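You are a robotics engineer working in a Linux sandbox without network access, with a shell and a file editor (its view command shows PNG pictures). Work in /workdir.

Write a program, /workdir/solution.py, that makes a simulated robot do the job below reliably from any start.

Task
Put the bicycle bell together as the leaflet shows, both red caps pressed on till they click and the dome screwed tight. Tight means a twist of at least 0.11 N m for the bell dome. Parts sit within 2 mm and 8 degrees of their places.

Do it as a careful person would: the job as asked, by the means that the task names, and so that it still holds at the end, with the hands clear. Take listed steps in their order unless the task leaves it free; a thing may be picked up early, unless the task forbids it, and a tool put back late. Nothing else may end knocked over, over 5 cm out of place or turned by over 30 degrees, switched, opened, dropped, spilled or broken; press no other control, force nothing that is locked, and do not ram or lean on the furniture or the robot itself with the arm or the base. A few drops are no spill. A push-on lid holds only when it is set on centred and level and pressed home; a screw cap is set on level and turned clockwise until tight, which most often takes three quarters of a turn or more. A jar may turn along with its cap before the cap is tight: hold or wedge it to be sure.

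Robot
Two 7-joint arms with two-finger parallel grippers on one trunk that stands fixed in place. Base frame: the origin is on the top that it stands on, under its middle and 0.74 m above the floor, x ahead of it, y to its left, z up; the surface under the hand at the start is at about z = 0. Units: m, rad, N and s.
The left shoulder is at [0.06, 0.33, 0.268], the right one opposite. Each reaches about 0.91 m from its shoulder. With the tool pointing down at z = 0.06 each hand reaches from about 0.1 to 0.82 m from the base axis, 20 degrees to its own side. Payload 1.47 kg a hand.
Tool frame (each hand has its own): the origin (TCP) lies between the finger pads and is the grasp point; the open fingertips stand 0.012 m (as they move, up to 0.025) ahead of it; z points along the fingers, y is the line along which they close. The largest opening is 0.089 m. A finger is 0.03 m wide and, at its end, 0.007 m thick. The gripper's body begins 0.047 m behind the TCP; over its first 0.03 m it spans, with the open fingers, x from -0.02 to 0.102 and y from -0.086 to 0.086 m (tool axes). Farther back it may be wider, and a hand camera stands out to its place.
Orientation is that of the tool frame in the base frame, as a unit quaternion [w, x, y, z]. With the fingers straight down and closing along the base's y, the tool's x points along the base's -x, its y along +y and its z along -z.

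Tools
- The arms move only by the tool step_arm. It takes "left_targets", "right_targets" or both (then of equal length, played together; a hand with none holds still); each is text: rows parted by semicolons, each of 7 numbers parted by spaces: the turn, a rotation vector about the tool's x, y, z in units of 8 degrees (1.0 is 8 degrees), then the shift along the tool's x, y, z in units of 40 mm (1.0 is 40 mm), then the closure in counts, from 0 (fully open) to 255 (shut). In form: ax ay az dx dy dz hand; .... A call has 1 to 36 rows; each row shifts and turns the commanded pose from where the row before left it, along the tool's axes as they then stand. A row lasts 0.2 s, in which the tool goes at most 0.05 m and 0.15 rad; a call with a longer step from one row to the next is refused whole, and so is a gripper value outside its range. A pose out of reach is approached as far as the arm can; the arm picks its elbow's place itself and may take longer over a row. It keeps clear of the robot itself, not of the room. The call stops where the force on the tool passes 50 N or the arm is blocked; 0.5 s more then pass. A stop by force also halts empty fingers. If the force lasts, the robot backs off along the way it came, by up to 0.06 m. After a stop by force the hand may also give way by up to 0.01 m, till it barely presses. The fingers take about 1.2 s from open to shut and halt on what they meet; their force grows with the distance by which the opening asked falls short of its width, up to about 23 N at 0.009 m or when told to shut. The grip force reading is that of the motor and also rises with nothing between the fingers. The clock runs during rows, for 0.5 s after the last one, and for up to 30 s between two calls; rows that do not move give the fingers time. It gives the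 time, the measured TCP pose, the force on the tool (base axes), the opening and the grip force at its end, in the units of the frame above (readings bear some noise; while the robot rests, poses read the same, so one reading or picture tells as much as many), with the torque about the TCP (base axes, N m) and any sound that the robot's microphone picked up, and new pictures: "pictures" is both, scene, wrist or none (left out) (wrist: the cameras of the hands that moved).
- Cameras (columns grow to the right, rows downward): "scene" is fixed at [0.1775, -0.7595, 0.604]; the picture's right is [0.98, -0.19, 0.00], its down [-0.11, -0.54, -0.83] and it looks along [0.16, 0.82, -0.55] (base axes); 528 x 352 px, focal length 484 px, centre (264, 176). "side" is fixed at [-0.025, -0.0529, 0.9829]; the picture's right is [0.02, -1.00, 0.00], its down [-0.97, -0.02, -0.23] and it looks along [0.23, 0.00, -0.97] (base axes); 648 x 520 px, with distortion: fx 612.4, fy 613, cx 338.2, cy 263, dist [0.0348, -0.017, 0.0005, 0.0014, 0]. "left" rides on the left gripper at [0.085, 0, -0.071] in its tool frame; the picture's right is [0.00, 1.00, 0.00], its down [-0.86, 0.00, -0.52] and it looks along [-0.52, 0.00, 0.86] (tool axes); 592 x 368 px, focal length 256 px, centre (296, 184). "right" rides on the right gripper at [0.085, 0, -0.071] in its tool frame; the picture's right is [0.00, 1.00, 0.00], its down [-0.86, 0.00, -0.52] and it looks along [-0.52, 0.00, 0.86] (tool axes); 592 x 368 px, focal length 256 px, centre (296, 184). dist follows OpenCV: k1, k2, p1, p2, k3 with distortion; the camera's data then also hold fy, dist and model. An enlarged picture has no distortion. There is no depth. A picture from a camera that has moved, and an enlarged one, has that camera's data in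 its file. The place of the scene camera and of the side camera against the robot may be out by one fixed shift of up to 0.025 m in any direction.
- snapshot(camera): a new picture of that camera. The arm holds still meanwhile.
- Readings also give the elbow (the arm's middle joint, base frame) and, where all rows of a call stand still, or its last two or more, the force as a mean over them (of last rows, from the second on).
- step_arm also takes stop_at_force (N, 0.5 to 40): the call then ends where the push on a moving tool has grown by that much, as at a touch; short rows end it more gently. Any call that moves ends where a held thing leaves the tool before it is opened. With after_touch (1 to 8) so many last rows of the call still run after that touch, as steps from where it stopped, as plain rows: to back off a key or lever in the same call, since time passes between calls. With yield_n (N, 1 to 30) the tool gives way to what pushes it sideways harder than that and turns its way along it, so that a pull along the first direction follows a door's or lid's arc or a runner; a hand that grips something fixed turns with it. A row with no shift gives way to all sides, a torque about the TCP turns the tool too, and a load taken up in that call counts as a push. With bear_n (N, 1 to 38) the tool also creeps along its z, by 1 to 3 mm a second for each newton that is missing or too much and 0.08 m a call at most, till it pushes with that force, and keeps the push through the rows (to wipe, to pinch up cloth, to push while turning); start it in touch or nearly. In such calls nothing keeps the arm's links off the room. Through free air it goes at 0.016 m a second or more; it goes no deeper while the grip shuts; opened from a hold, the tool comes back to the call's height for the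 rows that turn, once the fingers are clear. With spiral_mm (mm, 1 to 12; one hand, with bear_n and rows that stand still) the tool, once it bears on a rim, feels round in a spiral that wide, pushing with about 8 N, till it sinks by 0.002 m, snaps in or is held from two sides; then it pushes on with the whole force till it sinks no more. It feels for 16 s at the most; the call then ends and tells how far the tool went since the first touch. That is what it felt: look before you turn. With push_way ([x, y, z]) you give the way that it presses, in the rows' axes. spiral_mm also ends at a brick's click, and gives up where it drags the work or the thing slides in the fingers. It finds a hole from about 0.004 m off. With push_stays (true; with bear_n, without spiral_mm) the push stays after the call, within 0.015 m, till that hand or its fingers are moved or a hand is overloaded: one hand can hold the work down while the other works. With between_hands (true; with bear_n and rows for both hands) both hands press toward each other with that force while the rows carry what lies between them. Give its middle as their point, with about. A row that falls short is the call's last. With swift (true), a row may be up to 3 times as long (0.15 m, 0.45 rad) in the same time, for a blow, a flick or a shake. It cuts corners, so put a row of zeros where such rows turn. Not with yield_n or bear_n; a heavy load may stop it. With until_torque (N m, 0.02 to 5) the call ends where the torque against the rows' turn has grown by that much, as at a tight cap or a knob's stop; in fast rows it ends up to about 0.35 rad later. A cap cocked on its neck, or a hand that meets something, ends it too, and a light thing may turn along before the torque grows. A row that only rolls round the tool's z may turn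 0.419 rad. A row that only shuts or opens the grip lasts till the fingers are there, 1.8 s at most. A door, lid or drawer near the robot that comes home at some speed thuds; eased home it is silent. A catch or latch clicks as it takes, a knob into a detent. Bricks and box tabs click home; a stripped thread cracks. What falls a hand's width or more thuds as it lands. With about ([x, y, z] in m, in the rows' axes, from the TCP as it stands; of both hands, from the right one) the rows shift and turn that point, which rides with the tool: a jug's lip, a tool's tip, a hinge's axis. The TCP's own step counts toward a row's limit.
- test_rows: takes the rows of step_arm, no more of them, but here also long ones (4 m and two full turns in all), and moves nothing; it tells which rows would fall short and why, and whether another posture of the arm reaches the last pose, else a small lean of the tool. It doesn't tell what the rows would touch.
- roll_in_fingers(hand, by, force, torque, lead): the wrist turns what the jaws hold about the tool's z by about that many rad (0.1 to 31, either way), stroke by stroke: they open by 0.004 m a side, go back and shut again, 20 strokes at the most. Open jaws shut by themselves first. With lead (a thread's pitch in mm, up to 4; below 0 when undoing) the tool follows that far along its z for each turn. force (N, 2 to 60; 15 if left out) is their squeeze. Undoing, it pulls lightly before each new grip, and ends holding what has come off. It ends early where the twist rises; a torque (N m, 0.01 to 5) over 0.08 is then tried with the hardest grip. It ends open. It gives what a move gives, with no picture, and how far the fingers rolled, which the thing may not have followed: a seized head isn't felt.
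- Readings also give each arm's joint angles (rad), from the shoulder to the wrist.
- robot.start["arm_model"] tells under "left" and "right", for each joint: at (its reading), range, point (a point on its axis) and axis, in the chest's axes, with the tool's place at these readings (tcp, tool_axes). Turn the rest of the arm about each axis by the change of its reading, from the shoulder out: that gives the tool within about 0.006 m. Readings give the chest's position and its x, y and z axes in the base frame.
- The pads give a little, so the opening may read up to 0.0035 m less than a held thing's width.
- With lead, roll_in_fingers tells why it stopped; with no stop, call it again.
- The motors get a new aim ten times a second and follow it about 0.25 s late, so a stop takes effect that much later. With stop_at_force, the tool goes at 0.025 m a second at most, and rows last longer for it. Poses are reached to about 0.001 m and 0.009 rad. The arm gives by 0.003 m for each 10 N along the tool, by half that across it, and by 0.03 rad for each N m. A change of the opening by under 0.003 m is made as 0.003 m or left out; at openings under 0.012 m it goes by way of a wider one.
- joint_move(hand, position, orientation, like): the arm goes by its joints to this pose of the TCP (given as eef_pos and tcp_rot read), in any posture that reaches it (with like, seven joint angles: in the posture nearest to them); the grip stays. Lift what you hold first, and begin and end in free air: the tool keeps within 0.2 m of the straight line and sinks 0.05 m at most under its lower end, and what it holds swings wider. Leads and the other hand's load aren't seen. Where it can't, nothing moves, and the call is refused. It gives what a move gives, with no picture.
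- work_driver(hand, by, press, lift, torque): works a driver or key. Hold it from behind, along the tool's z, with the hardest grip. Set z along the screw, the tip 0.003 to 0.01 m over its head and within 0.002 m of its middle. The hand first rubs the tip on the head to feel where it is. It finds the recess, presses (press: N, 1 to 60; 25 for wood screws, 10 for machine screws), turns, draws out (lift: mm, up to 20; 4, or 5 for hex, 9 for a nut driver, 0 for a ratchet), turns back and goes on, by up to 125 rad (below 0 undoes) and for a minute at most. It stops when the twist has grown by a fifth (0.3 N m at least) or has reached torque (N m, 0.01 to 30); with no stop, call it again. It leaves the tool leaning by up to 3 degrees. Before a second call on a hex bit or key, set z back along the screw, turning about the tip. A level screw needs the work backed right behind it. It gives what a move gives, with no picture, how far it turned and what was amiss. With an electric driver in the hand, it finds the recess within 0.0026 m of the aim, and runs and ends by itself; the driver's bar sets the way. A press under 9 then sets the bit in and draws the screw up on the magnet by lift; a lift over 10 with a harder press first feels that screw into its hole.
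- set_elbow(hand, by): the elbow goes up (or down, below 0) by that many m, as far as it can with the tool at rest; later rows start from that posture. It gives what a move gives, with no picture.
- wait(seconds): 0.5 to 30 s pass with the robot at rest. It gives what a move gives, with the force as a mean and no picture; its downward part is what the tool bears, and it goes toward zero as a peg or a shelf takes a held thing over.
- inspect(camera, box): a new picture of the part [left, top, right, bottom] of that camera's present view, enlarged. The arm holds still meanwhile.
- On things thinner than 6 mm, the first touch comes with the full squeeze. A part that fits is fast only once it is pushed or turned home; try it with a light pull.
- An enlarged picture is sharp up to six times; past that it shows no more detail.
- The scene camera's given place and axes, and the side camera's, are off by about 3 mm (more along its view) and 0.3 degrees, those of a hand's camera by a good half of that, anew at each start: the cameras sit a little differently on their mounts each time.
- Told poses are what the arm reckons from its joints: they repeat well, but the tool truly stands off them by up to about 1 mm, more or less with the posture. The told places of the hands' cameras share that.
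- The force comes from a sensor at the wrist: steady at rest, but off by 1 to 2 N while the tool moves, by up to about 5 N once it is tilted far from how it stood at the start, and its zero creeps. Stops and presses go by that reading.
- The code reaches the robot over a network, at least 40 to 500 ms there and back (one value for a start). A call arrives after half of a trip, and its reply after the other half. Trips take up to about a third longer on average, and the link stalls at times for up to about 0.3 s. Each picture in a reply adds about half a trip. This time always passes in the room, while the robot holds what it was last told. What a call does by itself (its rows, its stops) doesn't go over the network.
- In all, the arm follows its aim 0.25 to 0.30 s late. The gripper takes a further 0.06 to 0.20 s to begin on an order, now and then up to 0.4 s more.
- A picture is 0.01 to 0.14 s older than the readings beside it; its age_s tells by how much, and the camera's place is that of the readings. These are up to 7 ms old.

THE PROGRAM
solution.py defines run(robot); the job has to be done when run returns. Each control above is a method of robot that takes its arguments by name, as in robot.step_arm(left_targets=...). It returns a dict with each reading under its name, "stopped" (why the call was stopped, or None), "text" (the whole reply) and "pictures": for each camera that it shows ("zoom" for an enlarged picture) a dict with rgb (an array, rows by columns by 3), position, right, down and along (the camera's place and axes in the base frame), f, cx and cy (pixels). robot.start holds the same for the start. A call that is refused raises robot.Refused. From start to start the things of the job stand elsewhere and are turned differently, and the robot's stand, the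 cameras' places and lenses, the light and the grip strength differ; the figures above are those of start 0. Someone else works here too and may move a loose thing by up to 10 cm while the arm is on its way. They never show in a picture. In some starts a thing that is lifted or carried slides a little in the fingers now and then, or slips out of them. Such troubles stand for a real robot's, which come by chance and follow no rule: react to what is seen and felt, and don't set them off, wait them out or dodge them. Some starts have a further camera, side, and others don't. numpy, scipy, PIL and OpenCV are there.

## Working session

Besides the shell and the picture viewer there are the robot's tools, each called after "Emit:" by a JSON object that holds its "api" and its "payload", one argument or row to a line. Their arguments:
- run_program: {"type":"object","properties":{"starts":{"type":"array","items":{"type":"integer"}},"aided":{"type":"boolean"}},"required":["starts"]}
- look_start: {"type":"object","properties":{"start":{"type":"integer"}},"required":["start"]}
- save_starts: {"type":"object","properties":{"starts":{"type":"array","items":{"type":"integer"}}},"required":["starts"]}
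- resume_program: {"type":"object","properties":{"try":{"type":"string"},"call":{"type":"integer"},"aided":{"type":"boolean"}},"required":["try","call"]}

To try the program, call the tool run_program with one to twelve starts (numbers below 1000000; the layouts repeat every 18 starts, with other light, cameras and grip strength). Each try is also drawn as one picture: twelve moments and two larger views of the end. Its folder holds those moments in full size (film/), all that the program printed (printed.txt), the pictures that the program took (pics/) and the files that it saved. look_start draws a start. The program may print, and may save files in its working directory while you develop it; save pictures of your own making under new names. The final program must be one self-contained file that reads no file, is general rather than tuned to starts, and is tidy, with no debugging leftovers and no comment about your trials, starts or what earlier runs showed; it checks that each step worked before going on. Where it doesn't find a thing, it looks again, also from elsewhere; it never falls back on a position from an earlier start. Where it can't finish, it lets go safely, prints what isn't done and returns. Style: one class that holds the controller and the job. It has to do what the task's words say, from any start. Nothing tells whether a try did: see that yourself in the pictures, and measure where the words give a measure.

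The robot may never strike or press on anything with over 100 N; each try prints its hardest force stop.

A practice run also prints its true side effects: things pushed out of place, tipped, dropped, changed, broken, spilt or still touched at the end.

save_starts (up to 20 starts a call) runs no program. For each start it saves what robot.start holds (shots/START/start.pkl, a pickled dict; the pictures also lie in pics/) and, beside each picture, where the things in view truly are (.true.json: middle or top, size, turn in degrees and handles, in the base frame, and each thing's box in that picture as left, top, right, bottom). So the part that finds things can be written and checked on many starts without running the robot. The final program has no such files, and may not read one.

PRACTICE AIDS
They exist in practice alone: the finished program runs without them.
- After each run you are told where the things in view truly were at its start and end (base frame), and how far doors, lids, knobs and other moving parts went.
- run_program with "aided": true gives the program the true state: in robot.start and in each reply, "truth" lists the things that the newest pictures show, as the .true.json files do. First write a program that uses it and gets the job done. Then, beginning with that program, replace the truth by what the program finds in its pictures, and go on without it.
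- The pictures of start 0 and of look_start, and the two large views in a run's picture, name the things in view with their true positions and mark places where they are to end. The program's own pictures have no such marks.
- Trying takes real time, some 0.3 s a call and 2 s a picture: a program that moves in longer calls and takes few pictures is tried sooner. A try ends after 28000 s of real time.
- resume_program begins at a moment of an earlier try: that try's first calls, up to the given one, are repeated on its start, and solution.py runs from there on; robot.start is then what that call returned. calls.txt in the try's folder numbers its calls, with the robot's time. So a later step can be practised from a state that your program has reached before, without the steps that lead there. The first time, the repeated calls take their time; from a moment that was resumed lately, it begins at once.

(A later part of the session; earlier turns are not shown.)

Emit:
{"api": "run_program", "payload": {
  "starts": [500,501,502,503,504,505,506,507,508,509,510,511]
}}

```text
start 500: the program ran to its end; ended at 1869 s after 803 calls; force stops 0; side effects: none; picture: runs/034_start500/film.png
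truly, at the start (base frame, m): thumb lever middle [0.238, 0.603, 0.027], turned -121.0 degrees; white gear middle [0.186, 0.636, 0.025], turned -121.0 degrees; yellow striker rotor middle [0.145, 0.66, 0.029], turned -121.0 degrees; brass striker ring middle [0.267, 0.331, 0.024], turned -75.0 degrees; brass striker ring middle [0.281, 0.281, 0.024], turned -75.0 degrees; red peg cap middle [0.223, 0.319, 0.024], turned -75.0 degrees; red peg cap middle [0.236, 0.269, 0.024], turned -75.0 degrees; bell dome middle [0.144, 0.46, 0.015], turned 98.0 degrees; cassette leaflet middle [0.504, -0.12, 0.133], turned -90.0 degrees; gear board middle [0.196, 0.63, 0.014], turned -121.0 degrees; red knurled ring middle [0.293, 0.048, 0.026], turned -90.0 degrees; rusty sprocket middle [0.293, 0.128, 0.026], turned -90.0 degrees; new silver sprocket middle [0.217, 0.012, 0.026], turned -90.0 degrees; gold sprocket middle [0.217, 0.088, 0.026], turned -90.0 degrees; sprocket board middle [0.255, 0.088, 0.014], turned -90.0 degrees; black sprocket middle [0.217, 0.164, 0.026], turned -90.0 degrees
truly, at the end (base frame, m): thumb lever middle [0.212, 0.436, 0.079], turned -89.0 degrees; white gear middle [0.235, 0.426, 0.077], turned -165.0 degrees; yellow striker rotor middle [0.235, 0.44, 0.084], turned -88.0 degrees; brass striker ring middle [0.235, 0.456, 0.087], turned -122.0 degrees; brass striker ring middle [0.235, 0.425, 0.087], turned -3.0 degrees; red peg cap middle [0.234, 0.456, 0.093], turned 142.0 degrees; red peg cap middle [0.235, 0.425, 0.093], turned 92.0 degrees; bell dome middle [0.235, 0.44, 0.094], turned 11.0 degrees
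Hitch: the lever has slipped out of the fingers.
Hitch: the lever is no longer where it was.
Hitch: the fingers cannot get round the dome.
Hitch: the dome has slipped out of the fingers.
The bell is put together.

start 501: the program ran to its end; ended at 846 s after 542 calls; force stops 0; side effects: none; picture: runs/034_start501/film.png
truly, at the start (base frame, m): thumb lever middle [0.284, 0.18, 0.027], turned -84.0 degrees; white gear middle [0.222, 0.177, 0.025], turned -84.0 degrees; yellow striker rotor middle [0.175, 0.172, 0.029], turned -84.0 degrees; brass striker ring middle [0.287, -0.102, 0.024], turned -91.0 degrees; brass striker ring middle [0.286, -0.154, 0.024], turned -91.0 degrees; red peg cap middle [0.241, -0.101, 0.024], turned -91.0 degrees; red peg cap middle [0.24, -0.153, 0.024], turned -91.0 degrees; bell dome middle [0.39, -0.021, 0.015], turned 170.0 degrees; bell leaflet middle [0.548, 0.017, 0.133], turned -92.0 degrees; dome board middle [0.302, -0.129, 0.013], turned -91.0 degrees; gear board middle [0.234, 0.178, 0.014], turned -84.0 degrees; rusty sprocket middle [0.293, -0.272, 0.026], turned -90.0 degrees; black sprocket middle [0.217, -0.236, 0.026], turned -90.0 degrees; red knurled ring middle [0.293, -0.352, 0.026], turned -90.0 degrees; gold sprocket middle [0.217, -0.312, 0.026], turned -90.0 degrees; sprocket board middle [0.255, -0.312, 0.014], turned -90.0 degrees
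truly, at the end (base frame, m): thumb lever middle [0.212, 0.036, 0.079], turned -89.0 degrees; white gear middle [0.235, 0.026, 0.077], turned 178.0 degrees; yellow striker rotor middle [0.235, 0.04, 0.084], turned 88.0 degrees; brass striker ring middle [0.236, 0.056, 0.087], turned -125.0 degrees; brass striker ring middle [0.235, 0.025, 0.087], turned -131.0 degrees; red peg cap middle [0.235, 0.056, 0.093], turned -116.0 degrees; red peg cap middle [0.234, 0.025, 0.093], turned -115.0 degrees; bell dome middle [0.235, 0.04, 0.094], turned 154.0 degrees
Hitch: the rotor does not go on.
The bell is put together.

start 502: the program ran to its end; ended at 694 s after 452 calls; force stops 0; side effects: none; picture: runs/034_start502/film.png
truly, at the start (base frame, m): thumb lever middle [0.327, 0.109, 0.027], turned -95.0 degrees; white gear middle [0.266, 0.116, 0.025], turned -95.0 degrees; yellow striker rotor middle [0.218, 0.12, 0.029], turned -95.0 degrees; brass striker ring middle [0.176, -0.172, 0.024], turned -104.0 degrees; brass striker ring middle [0.163, -0.222, 0.024], turned -104.0 degrees; red peg cap middle [0.131, -0.16, 0.024], turned -104.0 degrees; red peg cap middle [0.119, -0.211, 0.024], turned -104.0 degrees; bell dome middle [0.329, 0.002, 0.015], turned -153.0 degrees; bell leaflet middle [0.53, -0.029, 0.133], turned -93.0 degrees; rusty sprocket middle [0.293, -0.372, 0.026], turned -90.0 degrees; gear board middle [0.278, 0.115, 0.014], turned -95.0 degrees; black sprocket middle [0.217, -0.336, 0.026], turned -90.0 degrees; red knurled ring middle [0.293, -0.452, 0.026], turned -90.0 degrees; gold sprocket middle [0.217, -0.412, 0.026], turned -90.0 degrees; sprocket board middle [0.255, -0.412, 0.014], turned -90.0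 degrees; dome board middle [0.185, -0.201, 0.013], turned -104.0 degrees
truly, at the end (base frame, m): thumb lever middle [0.213, -0.064, 0.079], turned -89.0 degrees; white gear middle [0.235, -0.074, 0.077], turned -162.0 degrees; yellow striker rotor middle [0.235, -0.06, 0.084], turned -93.0 degrees; brass striker ring middle [0.235, -0.044, 0.087], turned -130.0 degrees; brass striker ring middle [0.234, -0.074, 0.087], turned -62.0 degrees; red peg cap middle [0.236, -0.044, 0.093], turned 90.0 degrees; red peg cap middle [0.234, -0.075, 0.093], turned -80.0 degrees; bell dome middle [0.235, -0.06, 0.094], turned 120.0 degrees
The bell is put together.

start 503: the program ran to its end; ended at 548 s after 399 calls; force stops 0; side effects: none; picture: runs/034_start503/film.png
truly, at the start (base frame, m): thumb lever middle [0.331, 0.186, 0.027], turned -97.0 degrees; white gear middle [0.27, 0.196, 0.025], turned -97.0 degrees; yellow striker rotor middle [0.222, 0.202, 0.029], turned -97.0 degrees; brass striker ring middle [0.271, -0.088, 0.024], turned -96.0 degrees; brass striker ring middle [0.266, -0.14, 0.024], turned -96.0 degrees; red peg cap middle [0.225, -0.083, 0.024], turned -96.0 degrees; red peg cap middle [0.22, -0.135, 0.024], turned -96.0 degrees; bell dome middle [0.103, 0.024, 0.015], turned 59.0 degrees; bell leaflet middle [0.523, -0.025, 0.133], turned -88.0 degrees; dome board middle [0.284, -0.116, 0.013], turned -96.0 degrees; rusty sprocket middle [0.293, -0.272, 0.026], turned -90.0 degrees; black sprocket middle [0.217, -0.236, 0.026], turned -90.0 degrees; gear board middle [0.282, 0.194, 0.014], turned -97.0 degrees; red knurled ring middle [0.293, -0.352, 0.026], turned -90.0 degrees; gold sprocket middle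 [0.217, -0.312, 0.026], turned -90.0 degrees; sprocket board middle [0.255, -0.312, 0.014], turned -90.0 degrees
truly, at the end (base frame, m): thumb lever middle [0.212, 0.036, 0.079], turned -90.0 degrees; white gear middle [0.235, 0.026, 0.077], turned -162.0 degrees; yellow striker rotor middle [0.235, 0.04, 0.084], turned -92.0 degrees; brass striker ring middle [0.235, 0.056, 0.087], turned -59.0 degrees; brass striker ring middle [0.235, 0.025, 0.087], turned -74.0 degrees; red peg cap middle [0.236, 0.056, 0.093], turned -47.0 degrees; red peg cap middle [0.234, 0.025, 0.093], turned -49.0 degrees; bell dome middle [0.235, 0.04, 0.094], turned 43.0 degrees
The bell is put together.

start 504: the program ran to its end; ended at 742 s after 450 calls; force stops 0; side effects: none; picture: runs/034_start504/film.png
truly, at the start (base frame, m): thumb lever middle [0.3, 0.122, 0.027], turned -97.0 degrees; white gear middle [0.239, 0.132, 0.025], turned -97.0 degrees; yellow striker rotor middle [0.192, 0.138, 0.029], turned -97.0 degrees; brass striker ring middle [0.2, -0.179, 0.024], turned -95.0 degrees; brass striker ring middle [0.195, -0.231, 0.024], turned -95.0 degrees; red peg cap middle [0.154, -0.175, 0.024], turned -95.0 degrees; red peg cap middle [0.149, -0.227, 0.024], turned -95.0 degrees; bell dome middle [0.102, -0.016, 0.015], turned 172.0 degrees; bell leaflet middle [0.499, -0.132, 0.133], turned -88.0 degrees; gear board middle [0.251, 0.13, 0.014], turned -97.0 degrees; rusty sprocket middle [0.293, -0.372, 0.026], turned -90.0 degrees; black sprocket middle [0.217, -0.336, 0.026], turned -90.0 degrees; dome board middle [0.214, -0.207, 0.013], turned -95.0 degrees; red knurled ring middle [0.293, -0.452, 0.026], turned -90.0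 degrees; gold sprocket middle [0.217, -0.412, 0.026], turned -90.0 degrees; sprocket board middle [0.255, -0.412, 0.014], turned -90.0 degrees
truly, at the end (base frame, m): thumb lever middle [0.213, -0.064, 0.079], turned -87.0 degrees; white gear middle [0.235, -0.074, 0.077], turned -161.0 degrees; yellow striker rotor middle [0.235, -0.06, 0.084], turned -88.0 degrees; brass striker ring middle [0.235, -0.044, 0.087], turned -161.0 degrees; brass striker ring middle [0.236, -0.074, 0.087], turned -51.0 degrees; red peg cap middle [0.235, -0.044, 0.093], turned 74.0 degrees; red peg cap middle [0.236, -0.075, 0.093], turned -51.0 degrees; bell dome middle [0.235, -0.06, 0.094], turned 56.0 degrees
The bell is put together.

start 505: the program ran to its end; ended at 658 s after 419 calls; force stops 0; side effects: none; picture: runs/034_start505/film.png
truly, at the start (base frame, m): thumb lever middle [0.272, 0.14, 0.027], turned -72.0 degrees; white gear middle [0.212, 0.123, 0.025], turned -72.0 degrees; yellow striker rotor middle [0.167, 0.109, 0.029], turned -72.0 degrees; brass striker ring middle [0.219, -0.181, 0.024], turned -99.0 degrees; brass striker ring middle [0.211, -0.232, 0.024], turned -99.0 degrees; red peg cap middle [0.174, -0.174, 0.024], turned -99.0 degrees; red peg cap middle [0.165, -0.225, 0.024], turned -99.0 degrees; bell dome middle [0.13, -0.027, 0.015], turned 137.0 degrees; bell leaflet middle [0.533, 0.045, 0.133], turned -99.0 degrees; rusty sprocket middle [0.293, -0.372, 0.026], turned -90.0 degrees; black sprocket middle [0.217, -0.336, 0.026], turned -90.0 degrees; red knurled ring middle [0.293, -0.452, 0.026], turned -90.0 degrees; dome board middle [0.231, -0.209, 0.013], turned -99.0 degrees; gold sprocket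 middle [0.217, -0.412, 0.026], turned -90.0 degrees; sprocket board middle [0.255, -0.412, 0.014], turned -90.0 degrees; new silver sprocket middle [0.217, -0.488, 0.026], turned -90.0 degrees
truly, at the end (base frame, m): thumb lever middle [0.212, -0.064, 0.079], turned -94.0 degrees; white gear middle [0.235, -0.074, 0.077], turned -162.0 degrees; yellow striker rotor middle [0.235, -0.06, 0.084], turned 91.0 degrees; brass striker ring middle [0.235, -0.045, 0.087], turned -126.0 degrees; brass striker ring middle [0.235, -0.074, 0.087], turned -56.0 degrees; red peg cap middle [0.235, -0.044, 0.093], turned 70.0 degrees; red peg cap middle [0.235, -0.075, 0.093], turned -51.0 degrees; bell dome middle [0.235, -0.06, 0.094], turned -165.0 degrees
The bell is put together.

start 506: the program ran to its end; ended at 669 s after 401 calls; force stops 0; side effects: none; picture: runs/034_start506/film.png
truly, at the start (base frame, m): thumb lever middle [0.232, 0.093, 0.027], turned -98.0 degrees; white gear middle [0.172, 0.104, 0.025], turned -98.0 degrees; yellow striker rotor middle [0.124, 0.111, 0.029], turned -98.0 degrees; brass striker ring middle [0.285, -0.182, 0.024], turned -87.0 degrees; brass striker ring middle [0.288, -0.234, 0.024], turned -87.0 degrees; red peg cap middle [0.239, -0.184, 0.024], turned -87.0 degrees; red peg cap middle [0.242, -0.236, 0.024], turned -87.0 degrees; bell dome middle [0.068, -0.106, 0.015], turned 142.0 degrees; bell leaflet middle [0.537, -0.085, 0.133], turned -81.0 degrees; rusty sprocket middle [0.293, -0.372, 0.026], turned -90.0 degrees; black sprocket middle [0.217, -0.336, 0.026], turned -90.0 degrees; dome board middle [0.302, -0.207, 0.013], turned -87.0 degrees; red knurled ring middle [0.293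, -0.452, 0.026], turned -90.0 degrees; gold sprocket middle [0.217, -0.412, 0.026], turned -90.0 degrees; sprocket board middle [0.255, -0.412, 0.014], turned -90.0 degrees; new silver sprocket middle [0.217, -0.488, 0.026], turned -90.0 degrees
truly, at the end (base frame, m): thumb lever middle [0.212, -0.064, 0.079], turned -90.0 degrees; white gear middle [0.235, -0.074, 0.077], turned -162.0 degrees; yellow striker rotor middle [0.235, -0.06, 0.084], turned -89.0 degrees; brass striker ring middle [0.234, -0.045, 0.087], turned -41.0 degrees; brass striker ring middle [0.235, -0.074, 0.087], turned -21.0 degrees; red peg cap middle [0.235, -0.044, 0.093], turned -38.0 degrees; red peg cap middle [0.235, -0.075, 0.093], turned 148.0 degrees; bell dome middle [0.235, -0.06, 0.094], turned -142.0 degrees
The bell is put together.

start 507: the program ran to its end; ended at 593 s after 410 calls; force stops 0; side effects: none; picture: runs/034_start507/film.png
truly, at the start (base frame, m): thumb lever middle [0.272, 0.092, 0.027], turned -114.0 degrees; white gear middle [0.217, 0.119, 0.025], turned -114.0 degrees; yellow striker rotor middle [0.173, 0.139, 0.029], turned -114.0 degrees; brass striker ring middle [0.254, -0.167, 0.024], turned -83.0 degrees; brass striker ring middle [0.26, -0.219, 0.024], turned -83.0 degrees; red peg cap middle [0.208, -0.173, 0.024], turned -83.0 degrees; red peg cap middle [0.215, -0.225, 0.024], turned -83.0 degrees; bell dome middle [0.105, -0.103, 0.015], turned 58.0 degrees; gear board middle [0.228, 0.114, 0.014], turned -114.0 degrees; bell leaflet middle [0.529, -0.141, 0.133], turned -102.0 degrees; dome board middle [0.273, -0.191, 0.013], turned -83.0 degrees; rusty sprocket middle [0.293, -0.372, 0.026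], turned -90.0 degrees; black sprocket middle [0.217, -0.336, 0.026], turned -90.0 degrees; gold sprocket middle [0.217, -0.412, 0.026], turned -90.0 degrees; red knurled ring middle [0.293, -0.452, 0.026], turned -90.0 degrees; sprocket board middle [0.255, -0.412, 0.014], turned -90.0 degrees
truly, at the end (base frame, m): thumb lever middle [0.212, -0.064, 0.079], turned -90.0 degrees; white gear middle [0.235, -0.074, 0.077], turned -147.0 degrees; yellow striker rotor middle [0.235, -0.06, 0.084], turned -90.0 degrees; brass striker ring middle [0.235, -0.045, 0.087], turned -34.0 degrees; brass striker ring middle [0.235, -0.075, 0.087], turned -108.0 degrees; red peg cap middle [0.235, -0.044, 0.093], turned -106.0 degrees; red peg cap middle [0.235, -0.075, 0.093], turned -35.0 degrees; bell dome middle [0.235, -0.06, 0.094], turned 112.0 degrees
The bell is put together.

start 508: the program ran to its end; ended at 567 s after 410 calls; force stops 0; side effects: none; picture: runs/034_start508/film.png
truly, at the start (base frame, m): thumb lever middle [0.237, 0.083, 0.027], turned -94.0 degrees; white gear middle [0.176, 0.089, 0.025], turned -94.0 degrees; yellow striker rotor middle [0.128, 0.092, 0.029], turned -94.0 degrees; brass striker ring middle [0.163, -0.169, 0.024], turned -92.0 degrees; brass striker ring middle [0.161, -0.221, 0.024], turned -92.0 degrees; red peg cap middle [0.117, -0.168, 0.024], turned -92.0 degrees; red peg cap middle [0.115, -0.22, 0.024], turned -92.0 degrees; bell dome middle [0.254, -0.249, 0.022], turned -96.0 degrees; bell leaflet middle [0.506, 0.016, 0.133], turned -92.0 degrees; rusty sprocket middle [0.293, -0.372, 0.026], turned -90.0 degrees; red knurled ring middle [0.293, -0.452, 0.026], turned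 -90.0 degrees; gold sprocket middle [0.217, -0.412, 0.026], turned -90.0 degrees; black sprocket middle [0.217, -0.336, 0.026], turned -90.0 degrees; sprocket board middle [0.255, -0.412, 0.014], turned -90.0 degrees; new silver sprocket middle [0.217, -0.488, 0.026], turned -90.0 degrees; cassette leaflet middle [0.504, -0.62, 0.133], turned -90.0 degrees
truly, at the end (base frame, m): thumb lever middle [0.212, -0.064, 0.079], turned -90.0 degrees; white gear middle [0.235, -0.074, 0.077], turned -162.0 degrees; yellow striker rotor middle [0.235, -0.06, 0.084], turned -92.0 degrees; brass striker ring middle [0.236, -0.044, 0.087], turned 167.0 degrees; brass striker ring middle [0.235, -0.075, 0.087], turned -49.0 degrees; red peg cap middle [0.235, -0.044, 0.093], turned 100.0 degrees; red peg cap middle [0.235, -0.075, 0.093], turned -67.0 degrees; bell dome middle [0.235, -0.06, 0.094], turned -14.0 degrees
The bell is put together.

start 509: the program ran to its end; ended at 690 s after 177 calls; force stops 0; side effects: none; picture: runs/034_start509/film.png
truly, at the start (base frame, m): thumb lever middle [0.245, 0.079, 0.027], turned -101.0 degrees; white gear middle [0.185, 0.094, 0.025], turned -101.0 degrees; yellow striker rotor middle [0.138, 0.103, 0.029], turned -101.0 degrees; brass striker ring middle [0.224, -0.182, 0.024], turned -92.0 degrees; brass striker ring middle [0.223, -0.234, 0.024], turned -92.0 degrees; red peg cap middle [0.178, -0.181, 0.024], turned -92.0 degrees; red peg cap middle [0.177, -0.233, 0.024], turned -92.0 degrees; bell dome middle [0.35, 0.013, 0.015], turned -156.0 degrees; cassette leaflet middle [0.504, -0.62, 0.133], turned -90.0 degrees; red knurled ring middle [0.293, -0.452, 0.026], turned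 -90.0 degrees; rusty sprocket middle [0.293, -0.372, 0.026], turned -90.0 degrees; bell leaflet middle [0.536, -0.158, 0.133], turned -90.0 degrees; gear board middle [0.197, 0.091, 0.014], turned -101.0 degrees; sprocket board middle [0.255, -0.412, 0.014], turned -90.0 degrees; gold sprocket middle [0.217, -0.412, 0.026], turned -90.0 degrees; new silver sprocket middle [0.217, -0.488, 0.026], turned -90.0 degrees
truly, at the end (base frame, m): thumb lever middle [-0.016, -0.105, 0.002], turned -159.0 degrees; white gear middle [0.186, 0.094, 0.025], turned -101.0 degrees; yellow striker rotor middle [0.138, 0.103, 0.029], turned -101.0 degrees; brass striker ring middle [0.224, -0.182, 0.024], turned -92.0 degrees; brass striker ring middle [0.223, -0.234, 0.024], turned -92.0 degrees; red peg cap middle [0.178, -0.181, 0.024], turned -92.0 degrees; red peg cap middle [0.177, -0.233, 0.024], turned -92.0 degrees; bell dome middle [0.35, 0.013, 0.015], turned -156.0 degrees
Hitch: the lever has slipped out of the fingers.
Stopped: the lever is not to be seen where a hand can get at it.
Not done: lever, gear, rotor, ring, ring, cap, cap, dome.

start 510: the program ran to its end; ended at 609 s after 413 calls; force stops 0; side effects: none; picture: runs/034_start510/film.png
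truly, at the start (base frame, m): thumb lever middle [0.22, 0.178, 0.027], turned -67.0 degrees; white gear middle [0.162, 0.155, 0.025], turned -67.0 degrees; yellow striker rotor middle [0.118, 0.136, 0.029], turned -67.0 degrees; brass striker ring middle [0.212, -0.09, 0.024], turned -95.0 degrees; brass striker ring middle [0.207, -0.141, 0.024], turned -95.0 degrees; red peg cap middle [0.166, -0.085, 0.024], turned -95.0 degrees; red peg cap middle [0.162, -0.137, 0.024], turned -95.0 degrees; bell dome middle [0.327, 0.011, 0.015], turned 28.0 degrees; bell leaflet middle [0.515, -0.049, 0.133], turned -83.0 degrees; rusty sprocket middle [0.293, -0.272, 0.026], turned -90.0 degrees; gear board middle [0.173, 0.16, 0.014], turned -67.0 degrees; black sprocket middle [0.217, -0.236, 0.026], turned -90.0 degrees; dome board middle [0.226, -0.117, 0.013], turned -95.0 degrees; red knurled ring middle [0.293, -0.352, 0.026], turned -90.0 degrees; gold sprocket middle [0.217, -0.312, 0.026], turned -90.0 degrees; sprocket board middle [0.255, -0.312, 0.014], turned -90.0 degrees
truly, at the end (base frame, m): thumb lever middle [0.212, 0.036, 0.079], turned -90.0 degrees; white gear middle [0.235, 0.026, 0.077], turned -145.0 degrees; yellow striker rotor middle [0.235, 0.04, 0.084], turned 88.0 degrees; brass striker ring middle [0.235, 0.056, 0.087], turned -53.0 degrees; brass striker ring middle [0.234, 0.025, 0.087], turned -126.0 degrees; red peg cap middle [0.235, 0.056, 0.093], turned -118.0 degrees; red peg cap middle [0.235, 0.025, 0.093], turned -167.0 degrees; bell dome middle [0.235, 0.04, 0.094], turned 81.0 degrees
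The bell is put together.

start 511: the program ran to its end; ended at 644 s after 407 calls; force stops 0; side effects: none; picture: runs/034_start511/film.png
truly, at the start (base frame, m): thumb lever middle [0.291, 0.131, 0.027], turned -69.0 degrees; white gear middle [0.233, 0.111, 0.025], turned -69.0 degrees; yellow striker rotor middle [0.188, 0.094, 0.029], turned -69.0 degrees; brass striker ring middle [0.248, -0.193, 0.024], turned -93.0 degrees; brass striker ring middle [0.246, -0.245, 0.024], turned -93.0 degrees; red peg cap middle [0.202, -0.191, 0.024], turned -93.0 degrees; red peg cap middle [0.2, -0.243, 0.024], turned -93.0 degrees; bell dome middle [0.081, -0.164, 0.015], turned -27.0 degrees; bell leaflet middle [0.515, 0.009, 0.133], turned -101.0 degrees; gear board middle [0.244, 0.116, 0.014], turned -69.0 degrees; rusty sprocket middle [0.293, -0.372, 0.026], turned -90.0 degrees; dome board middle [0.263, -0.22, 0.013], turned -93.0 degrees; black sprocket middle [0.217, -0.336, 0.026], turned -90.0 degrees; red knurled ring middle [0.293, -0.452, 0.026], turned -90.0 degrees; gold sprocket middle [0.217, -0.412, 0.026], turned -90.0 degrees; sprocket board middle [0.255, -0.412, 0.014], turned -90.0 degrees
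truly, at the end (base frame, m): thumb lever middle [0.213, -0.064, 0.079], turned -89.0 degrees; white gear middle [0.235, -0.074, 0.077], turned -162.0 degrees; yellow striker rotor middle [0.235, -0.06, 0.084], turned -89.0 degrees; brass striker ring middle [0.235, -0.044, 0.087], turned -54.0 degrees; brass striker ring middle [0.235, -0.076, 0.087], turned 171.0 degrees; red peg cap middle [0.235, -0.044, 0.093], turned -110.0 degrees; red peg cap middle [0.235, -0.075, 0.093], turned -36.0 degrees; bell dome middle [0.235, -0.06, 0.094], turned -92.0 degrees
The bell is put together.
```

```bash
cd /workdir; wc -l solution.py; cmp solution.py dev/clean_v1.py && echo same; ls; ls -d */*034* 2>/dev/null | head -20; ls dev
```

```text
1543 solution.py
same
dev
pics
runs
shots
solution.py
src
src_v1
src_v2
src_v3
src_v4
start0
trace.txt
v
runs/034_start500
runs/034_start501
runs/034_start502
runs/034_start503
runs/034_start504
runs/034_start505
runs/034_start506
runs/034_start507
runs/034_start508
runs/034_start509
runs/034_start510
runs/034_start511
bias.py
clean_v1.py
clicks.py
dbg.py
e1.py
e2.py
e3.py
e4.py
e5.py
e6.py
e7.py
e8.py
ex.py
ex2.py
geo.py
k1.py
k2.py
k3.py
k4.py
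k5.py
kin.py
lev.py
lib.py
m_dome.py
m_fing.py
m_parts.py
m_stand.py
mk.sh
mk2.sh
off.py
r1.py
r2.py
r3.py
r4.py
r5.py
r6.py
r7.py
rec.py
sh2.py
sheet.py
show.py
show2.py
st.py
stand.pkl
stand2.pkl
sub.py
summ.py
t.py
t1.py
t10.py
t11.py
t2.py
t3.py
t4.py
t5.py
t6.py
t7.py
t8.py
t9.py
tail.py
tr.sh
tri.py
truth.py
x1.py
x2.py
x3.py
x_roll.py
x_rows.py
```

```bash
cd /workdir; ls runs/034_start509 runs/034_start510; cat runs/034_start509/printed.txt; cat runs/034_start500/printed.txt
```

```text
runs/034_start509:
calls.txt
film
film.png
pics
printed.txt
solution.py

runs/034_start510:
calls.txt
film
film.png
pics
printed.txt
solution.py
Hitch: the lever has slipped out of the fingers.
Stopped: the lever is not to be seen where a hand can get at it.
Not done: lever, gear, rotor, ring, ring, cap, cap, dome.
Hitch: the lever has slipped out of the fingers.
Hitch: the lever is no longer where it was.
Hitch: the fingers cannot get round the dome.
Hitch: the dome has slipped out of the fingers.
The bell is put together.
```

```bash
cd /workdir; cat src/a_geo.py src/d_find.py
```

```text
"""Puts the bicycle bell together: lever, gear, rotor, two rings, two caps and the dome.

Lengths are in mm and angles in degrees; a pose is a 4 x 4 matrix. Things are found by colour in
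the hand cameras' pictures and then measured by fitting the edges of their shapes.
"""
from collections import Counter, namedtuple
from contextlib import suppress
from functools import cache
from itertools import product

import cv2
import numpy as np
from scipy.spatial.distance import cdist
from scipy.spatial.transform import Rotation

# ---------------------------------------------------------------------------------- poses


def pose(at=(0, 0, 0), turn=(0, 0, 0)):
    """The pose with this origin and this rotation vector."""
    matrix = np.eye(4)
    matrix[:3, :3] = Rotation.from_rotvec(np.array(turn, float), degrees=True).as_matrix()
    matrix[:3, 3] = at
    return matrix


def shift(x=0.0, y=0.0, z=0.0):
    return pose((x, y, z))


def spin(angle):
    return pose(turn=(0, 0, angle))


def inverse(matrix):
    return np.linalg.inv(matrix)


def carry(matrix, points):
    return np.asarray(points, float) @ matrix[:3, :3].T + matrix[:3, 3]


def turn_of(matrix):
    return Rotation.from_matrix(matrix[:3, :3]).as_rotvec(degrees=True)


def yaw_of(matrix):
    return np.degrees(np.arctan2(matrix[1, 0], matrix[0, 0]))


def tilt_of(matrix):
    return np.degrees(np.arccos(np.clip(matrix[2, 2], -1, 1)))


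def wrap(angle, period=360):
    return (angle + period / 2) % period - period / 2


def unit(vector):
    return vector / np.linalg.norm(vector)


def ways_up(period):
    """Orientations spread evenly over all the ways that a thing with this turn of symmetry can lie."""
    tilts = [pose(turn=np.degrees(np.arccos(height)) * spin(137.5 * index)[:3, 0])
             for index, height in enumerate(np.linspace(1, -1, 130))]
    return [tilt @ spin(angle) for tilt in tilts for angle in range(0, period or 1, 20 if period > 20 else 9)]


def hand_pose(at, facing, pitch=0.0):
    """Fingers down, with the hand's camera on the side that `facing` points to."""
    return pose(at, (0, 0, facing)) @ pose(turn=(180, 0, 0)) @ pose(turn=(0, pitch, 0))


# ---------------------------------------------------------------------------------- shapes
# A shape is a list of pieces. A piece may have "edges" (rows of point and tangent), "planes"
# that bound it and hide what lies behind, and a "cone" or "hull" whose outline depends on the eye.
# A piece that is "under" the rest shows its edges only from the side and from below.


def line(a, b, pitch=0.8):
    a, b = np.array(a, float), np.array(b, float)
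    length = np.linalg.norm(b - a)
    count = max(2, round(length / pitch))
    along = (np.arange(count)[:, None] + 0.5) / count
    return np.hstack([a + along * (b - a), np.tile((b - a) / length, (count, 1))])


def circle(radius, z, at=(0, 0)):
    count = int(np.clip(8 * radius, 12, 100))
    angle = (np.arange(count) + 0.5) * 2 * np.pi / count
    c, s = np.cos(angle), np.sin(angle)
    return np.stack([at[0] + radius * c, at[1] + radius * s, z + 0 * c, -s, c, 0 * c], 1)


def marks(*edges):
    return {"edges": np.vstack(edges)}


def under(piece):
    return {**piece, "under": True}


def rod(radius, z0, z1, show="", at=(0, 0), top=None):
    """An upright cylinder or cone; `show` picks its t(op), b(ottom) and s(ide) edges."""
    top = radius if top is None else top
    taper = (radius - top) / (z1 - z0)
    angle = np.linspace(0, 2 * np.pi, 24, endpoint=False)
    normals = np.stack([np.cos(angle), np.sin(angle), taper + 0 * angle], 1)
    sides = np.column_stack([normals, normals @ [*at, z0] + 0.99 * radius])
    rims = [circle(r, z, at) for r, z, key in ((top, z1, "t"), (radius, z0, "b")) if key in show]
    piece = {"planes": np.vstack([sides, [0, 0, 1, z1], [0, 0, -1, -z0]])}
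    if rims:
        piece["edges"] = np.vstack(rims)
    if "s" in show:
        piece["cone"] = (np.array(at, float), radius, top, z0, z1)
    return piece


def slab(corners, z0, z1, show="", pitch=0.8):
    """An upright prism on a convex, anticlockwise outline."""
    planes, edges = [[0, 0, 1, z1], [0, 0, -1, -z0]], []
    for a, b in zip(corners, [*corners[1:], corners[0]]):
        normal = np.array([b[1] - a[1], a[0] - b[0]]) / np.hypot(b[0] - a[0], b[1] - a[1])
        planes.append([*normal, 0, normal @ a])
        ends = {"t": ((*a, z1), (*b, z1)), "b": ((*a, z0), (*b, z0)), "s": ((*a, z0), (*a, z1))}
        edges += [line(*ends[key], pitch) for key in show]
    return {"planes": np.array(planes), **(marks(*edges) if edges else {})}


def box(x0, x1, y0, y1):
    return [(x0, y0), (x1, y0), (x1, y1), (x0, y1)]


def turned(corners, angle):
    return [tuple(carry(spin(angle), (x, y, 0))[:2]) for x, y in corners]


def cogs(count, root, tip, z):
    """The outline of a gear wheel's teeth."""
    tooth = [(root, -1.03), (tip, -0.58), (tip, 0.58), (root, 1.03), *turned([(root, -1.03)], 360 / count)]
    teeth = [turned(tooth, angle) for angle in np.arange(count) * 360 / count]
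    return marks(*[line((*p, z), (*q, z), 0.9) for corners in teeth for p, q in zip(corners, corners[1:])])


def outline(shape, eye):
    """All edges of a shape as seen from `eye`, both in the shape's own frame."""
    shape = [piece for piece in shape if "under" not in piece or unit(eye)[2] < 0.3]
    edges = [piece["edges"] for piece in shape if "edges" in piece]
    for piece in shape:
        if "cone" in piece:
            at, r0, r1, z0, z1 = piece["cone"]
            x, y, z = eye - [*at, z0]
            spread = np.arccos(np.clip((r0 - (r0 - r1) / (z1 - z0) * z) / np.hypot(x, y), -1, 1))
            for angle in np.arctan2(y, x) + np.array([spread, -spread]):
                way = np.array([np.cos(angle), np.sin(angle)])
                edges.append(line([*(at + r0 * way), z0], [*(at + r1 * way), z1]))
        if "hull" in piece:
            ahead = -unit(eye)
            rays = piece["hull"] - eye
            flat = rays @ np.linalg.svd([ahead])[2][1:].T / (rays @ ahead)[:, None]
            rim = piece["hull"][cv2.convexHull(np.float32(1000 * flat), returnPoints=False)[:, 0]]
            tangents = np.roll(rim, -1, 0) - np.roll(rim, 1, 0)
            edges.append(np.hstack([rim, tangents / np.linalg.norm(tangents, axis=1)[:, None]]))
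    return np.vstack(edges)


def skin(shape):
    """Points all over a shape."""
    hulls = [piece["hull"] for piece in shape if "hull" in piece]
    return np.vstack([outline(shape, np.array([99.0, 0, 0]))[:, :3], *hulls])


def hidden(shape, points, eye):
    """Which points the shape hides from `eye`, all in the shape's own frame."""
    covered = np.zeros(len(points), bool)
    for planes in (piece["planes"] for piece in shape if "planes" in piece):
        rate = (eye - points) @ planes[:, :3].T
        reach = (planes[:, 3] - 0.06 - points @ planes[:, :3].T) / np.where(rate == 0, 1e-9, rate)
        covered |= np.where(rate < 0, reach, 0).max(1) < np.where(rate >= 0, reach, 1).min(1)
    return covered


def tip_reach(width):
    """How far the fingertips stand ahead of the TCP at this opening."""
    return np.sqrt(55 ** 2 - (width / 2 - 9) ** 2) - 30


FINGER_AXES = np.array([[0, 1, 0, 0], [0, 0, 1, 0], [1, 0, 0, 0], [0, 0, 0, 1.0]])


def fingers(width, margin=0.0):
    """Both fingers; FINGER_AXES is this shape's pose in the tool frame."""
    tip, shape = tip_reach(width) + margin, []

    def plate(end, length, half, radius):
        angles = np.radians([0, 45, 90])
        near = [(end - radius + radius * np.sin(a), radius - half - radius * np.cos(a)) for a in angles]
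        return [(end - length, -half), *near, *[(x, -y) for x, y in near[::-1]], (end - length, half)]

    for side in (1, -1):
        face, joint, back, strip = (side * (width / 2 + d) for d in (-margin, 1.9, 7 + margin, 12.5))
        inward = "b" if side > 0 else "t"
        shape += [slab(plate(tip, 38.4, 16 + margin, 2.6), *sorted((joint, back)), "tb", 1.5),
                  slab(plate(tip - 0.5, 36.5, 14.7 + margin, 2.4), *sorted((face, joint)), inward, 1.5),
                  slab(plate(tip - 8, 42, 7, 6.6), *sorted((back, strip))),
                  slab(box(tip - 70, tip - 44, -16, 16), *sorted((joint, joint + side * 28))),
                  marks(*[line((tip - z, x, a + 0.3 * side), (tip - z, x, b - 0.3 * side), 0.3) for z, x, a, b in
                          ((0.76, 15.24, joint, back), (1.2, 14, face, joint))])]
    return shape


# The stand's origin is the foot of the centre post; the notch for the lever faces its -x.
LEVER_PIN, GEAR_PIN, PEGS = (-20, -2), (0, -14), ((0, 15.5), (0, -15.5))
STAND = [
    rod(28, -1, 0, "b"), marks(circle(28, 4), circle(26.2, 4)),
    rod(4, 0, 3, "ts"), rod(2.5, 3, 29, "s"), rod(2.5, 29, 30, "t", top=1.6),
    rod(2, 0, 8.2, "s", LEVER_PIN), rod(2, 8.2, 9, "t", LEVER_PIN, 1.2),
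    rod(1.55, 0, 8.9, "s", GEAR_PIN), rod(1.55, 8.9, 9.6, "t", GEAR_PIN, 0.77),
    slab(box(-15.8, 15.8, 32.8, 49.6), -63, -7.3, "t", 2), slab(box(-12, 12, -45, 32), -32, -6),
    slab(box(-31.6, 31.6, -61.4, 61.4), -72, -63, "t", 4),
    *[slab([(x + u, y + v) for a in range(0, 360, 60) for u, v in turned([(5.94, 0)], a)], -63, -57.8, "t", 2)
      for x in (-22.9, 22.9) for y in (-52.8, 52.8)]]

# A part's origin is the top of its bore, the dome's the middle of its rim.
LEVER = [rod(4.8, -7, 0, "ts"), marks(circle(2.85, 0)), under(marks(circle(2.85, -7), circle(4.8, -7.1))),
         slab(box(-20.1, -16.5, -7.7, 7.7), -6.2, 6.1, "tbs"), slab(box(-16.5, -4, -3.55, 3.55), -7, -4.7, "tb"),
         slab(turned([(3, -3.1), (18.74, -6.1), (19.3, 0), (18.74, 6.1), (3, 3.1)], -31.35), -7, -4.44, "tb")]
TOOTH = [(8.55, -1.03), (10.3, -0.58), (10.3, 0.58), (8.55, 1.03)]
GEAR = [rod(8.6, -5, 0), marks(circle(1.8, 0)), *[slab(turned(TOOTH, a), -5, 0) for a in range(0, 360, 18)],
        under(marks(*[line((*tip, -5), (*tip, 0)) for a in range(0, 360, 18) for tip in turned([(10.3, 0)], a)])),
        cogs(20, 8.55, 10.3, 0), under(cogs(20, 8.55, 10.3, -5)),
        under(rod(4.3, -9.5, -5, "bs")), under(marks(circle(1.8, -9.5)))]
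ROTOR = [rod(6, -9, 0, "ts"), marks(circle(3.24, 0)), under(marks(circle(2.7, -16))),
         under(rod(4.4, -15.9, -9, "s")), under(cogs(8, 3.5, 5.2, -16)),
         slab(box(-4.95, 4.95, -20.4, 20.4), -8, -5.5, "tb"),
         *[piece for peg in PEGS for piece in (rod(2.5, -5.5, -2.5, "t", peg), rod(1.6, -2.5, 0.9, "s", peg),
                                               rod(1.6, 0.9, 1.5, "t", peg, 1.0))]]
RING = [rod(7, -3, 0, "tbs"), marks(circle(3.83, 0)), under(marks(circle(3.83, -3)))]
CAP = [rod(5, -7, -1, "tbs"), rod(5, -1, 0, "t", top=4), under(marks(circle(1.7, -7)))]
DOME_PROFILE = [(29, 0), (29, 4), (28.8, 8), (28.3, 11), (27.5, 14), (26.4, 16.5), (25, 19), (23.3, 21.2),
                (21.2, 23.2), (18.5, 25), (15, 26.6), (11, 27.8), (6.25, 28.6)]
DOME = [{"hull": np.vstack([circle(r, z)[:, :3] for r, z in DOME_PROFILE])},
        marks(circle(6.25, 30), circle(6.25, 30)), rod(6.25, 28.6, 30, "b"), under(marks(circle(28, -0.1))),
        *[rod(r0 - 0.3, z0, z1, top=r1 - 0.3) for (r0, z0), (r1, z1) in zip(DOME_PROFILE[::2], DOME_PROFILE[2::2])]]


    # ------------------------------------------------------------------------------ finding

    def calibrate(self):
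        """Finds how the camera truly sits on the hand from pictures of its own fingers."""
        for y in (0, 150, -150):
            self.swing(hand_pose((340, SIDE[self.hand] * (200 + y), 340), 0, 12))
            views = []
            for width in (60, 24):
                self.move(width=width)
                view = self.look(carry(self.tool(), (0, 0, 8)), 55)
                views.append({**view, "screens": [], "shape": fingers(self.width()),
                              "camera": self.told_mount[self.hand]})
            start = search(views[1], views[1]["shape"], [FINGER_AXES], 6)[0]
            where, share = max((fit(views, None, FINGER_AXES, (2, 2, 2, 0.2, 0.2, 0.05), start @ shift(x=along),
                                    (12, 10, 8, 6, 4, 3, 2.5, 2.5)) for along in (-3, 0, 3)),
                               key=lambda result: result[1])
            if share > 0.55:
                self.mount[self.hand] = FINGER_AXES @ inverse(where) @ self.told_mount[self.hand]
                self.calibrated.add(self.hand)
                return
        raise Hitch(f"the {self.hand} camera does not show its fingers")

    def assembly(self):
        return [(KINDS[name].shape, where) for name, where in self.built()]

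    @staticmethod
    def identify(name, view, place):
        """Fits a kind of thing that stands upright near a place, turned any way."""
        kind = KINDS[name]
        upright, radius = shift(place[0], place[1], kind.rest), 12 + kind.patch[1] / 2
        if name == "dome":
            leaning = [upright @ shift(z=6) @ spin(a) @ pose(turn=(14, 0, 0)) @ spin(-a) for a in range(0, 360, 45)]
            return sight(crisp(view), DOME, [upright, *leaning], radius, (5, 5, 2, 4, 4, 0.1))
        guesses = [upright @ spin(angle) for angle in range(0, kind.period or 1, 6 if name == "gear" else 9)]
        return sight(view, kind.shape, guesses, radius, (5, 5, 1.5, 0.3, 0.3, 10 if kind.period else 0.1))

    def overview(self, y, x=340, facing=0):
        """Looks over the table from one station, or from as near to it as the hand gets.
        Returns the view and what its pixels look like."""
        self.use("left")
        self.rise(140)
        self.move(width=0)
        y = np.clip(y, -320, max(self.table) - 180)
        if not self.swing(hand_pose((x, y, 320), facing, 12)):
            self.swing(hand_pose((300, y, 320), 0, 12))
        view = self.look()
        view["screens"] = [(fingers(0, 1), view["tool"] @ FINGER_AXES)]
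        if facing == 0:
            self.table_colour = np.median(np.float32(view["rgb"][60:230]).reshape(-1, 3), 0) + 4
        likeness = colours(view, self.table_colour)
        self.bare = np.vstack([self.bare, bare_table(view, self.table_colour)])
        if facing == 0:
            elsewhere = self.paper[np.abs(self.paper[:, 1] - y) > 150]
            self.paper = np.vstack([elsewhere, paper_edge(view, likeness["paper"])])
        return view, likeness

    def candidates(self, name, view, likeness, near, z=20):
        """Places at this height that may hold a thing of this kind, the best and those nearest to `near` first."""
        found = patches(view, likeness[name], z, *KINDS[name].patch)
        found.sort(key=lambda entry: (1 + np.sum((entry[1] - near)[:2] ** 2) / 150 ** 2) / entry[0])
        view = {**view, "screens": view["screens"] + self.assembly()}
        return [place for _, place in found
                if place[0] > 30 and not screened(view, [place])[0] and self.paper_gap(place[None]) > 0]

    def is_taken(self, place, names):
        return any(np.linalg.norm(where[:2, 3] - place[:2]) < KINDS[name].patch[1] + 4
                   for name in names for where in self.known[name])

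    def close_look(self, name, place, margin=0):
        view = self.look(place + (0, 0, 25 * (name == "stand")), 2.6 * KINDS[name].patch[1] + 20 + margin)
        return {**view, "screens": view["screens"] + self.assembly()}

    def scan(self, y, wanted):
        """Takes a close look at whatever may be wanted of the things in view from one station."""
        view, likeness = self.overview(y)
        for name, count in wanted.items():
            near = self.known["stand"][0][:3, 3] if self.known["stand"] else (240, y, 0)
            misses = 0
            for place in self.candidates(name, view, likeness, near):
                if len(self.known[name]) < count and misses < 4 and not self.is_taken(place, PARTS):
                    where, share = self.identify(name, self.close_look(name, place), place)
                    if share > 0.62:
                        self.known[name].append(where)
                    else:
                        misses += 1

    def survey(self):
        """Goes from station to station until the stand and all parts are known, and notes their boards."""
        def missing():
            wanted = Counter(["stand", *[name for name, _ in reversed(STEPS)]])
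            return {name: count for name, count in wanted.items() if len(self.known[name]) < count}

        for y in (200, -60, 330, -300, 80, 450):
            if not self.known["stand"]:
                self.scan(y, missing())
        if not self.known["stand"]:
            raise DeadEnd("the bell's stand is not to be seen")
        for offset in (-120, 120, 0, -270, 270, -190, 190):
            if missing():
                self.scan(self.known["stand"][0][1, 3] + offset, missing())
        self.pins = [Post(*where[:2, 3], *((16, 20) if name == "lever" else (4, 28)))
                     for name in PARTS if name != "dome" for where in self.known[name]]
        for first, second, half in BOARDS:
            if self.known[first] and self.known[second]:
                start, middle = (np.mean(self.known[name], 0)[:2, 3] for name in (first, second))
                x, y = unit(middle - start)
                self.boards.append(Post(*middle + (14 * x, 14 * y), 1, 7, 90, half, np.degrees(np.arctan2(y, x))))

    def settle(self, name, view, where):
        """A part's pose slid along its ray from the camera onto the table or a board, if it is about that low."""
        height = lowest(where, SKINS[name]) - self.known["stand"][0][2, 3] + KINDS["stand"].rest
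        gap = height - BOARD_TOP * (height > BOARD_TOP / 2)
        return slide(view, where, shift(z=-gap) @ where, (0, 0, 1)) if height < BOARD_TOP + 3 else where

    def examine(self, name, place):
        """The pose of a part that may lie any way up near a place, from two views; None if it is not there."""
        kind, station = KINDS[name], self.aim[self.hand]
        middle = (SKINS[name].min(0) + SKINS[name].max(0)) / 2
        prepare, least = (crisp, 0.72) if name == "dome" else (dict, 0.55)
        slack = (10, 10, 10, 15, 15, 15 if kind.period else 0.1)
        first = prepare(self.close_look(name, place))
        guesses = [shift(*place) @ way_up @ shift(*-middle) for way_up in ways_up(kind.period)]
        fits = fullest([first], kind.shape, search(first, kind.shape, guesses, 10, 120), slack, least)[:12]
        beyond = 100 * np.sign(carry(inverse(station), place)[1])
        for aside in (station @ shift(y=-beyond), station @ shift(y=beyond)):
            if fits and self.effort(self.hand, aside, 0) < 10 and self.in_reach(aside) and self.move(aside):
                views = [prepare(self.close_look(name, fits[0][:3, 3], 25)), first]
                crossed = [cross_sight(views, kind.shape, [where], 20, slack)[0] for where in fits]
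                for where in fullest(views, kind.shape, crossed, slack, least):
                    if not can_rest(where, SKINS[name]):
                        where = fit([first], kind.shape, where, slack)[0]
                    alike = name == "ring" and tilt_of(where) > 90
                    return self.settle(name, first, where @ pose(2 * middle, (180, 0, 0)) if alike else where)
        return None

    def letdowns_at(self, place):
        return sum(np.linalg.norm(spot - place[:2]) < 8 for spot in self.letdowns)

    def is_new(self, name, place):
        """Whether a place holds no known part of this kind, nor has been tried in vain several times."""
        fitted = any(other == name and np.linalg.norm(where[:2, 3] - place[:2]) < 8 for other, where in self.built())
        return not (fitted or self.is_taken(place, [name]) or self.letdowns_at(place) > 4)

    def find(self, name, near):
        """Looks from several sides for one more part of this kind, on the table and on the bell."""
        x, y, stand = np.clip(near[0], 230, 340), near[1], self.known["stand"][0][:3, 3]
        for station in ((y + 90,), (y - 90,), (y, x, -90), (y, x, 90), (y + 250,), (y - 250,), (y + 450,), (y - 450,)):
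            view, likeness = self.overview(*station)
            on_bell = [place for place in self.candidates(name, view, likeness, stand, stand[2] + 25)
                       if np.hypot(*(place - stand)[:2]) < 40 and self.is_new(name, place)]
            on_table = [place for place in self.candidates(name, view, likeness, near) if self.is_new(name, place)]
            for place in on_table[:2] + on_bell[:1] + on_table[2:4]:
                where = self.examine(name, place)
                if where is not None and self.is_new(name, where[:3, 3]):
                    self.known[name].insert(0, where)
                    return
        raise DeadEnd(f"the {name} is not to be seen where a hand can get at it")
```

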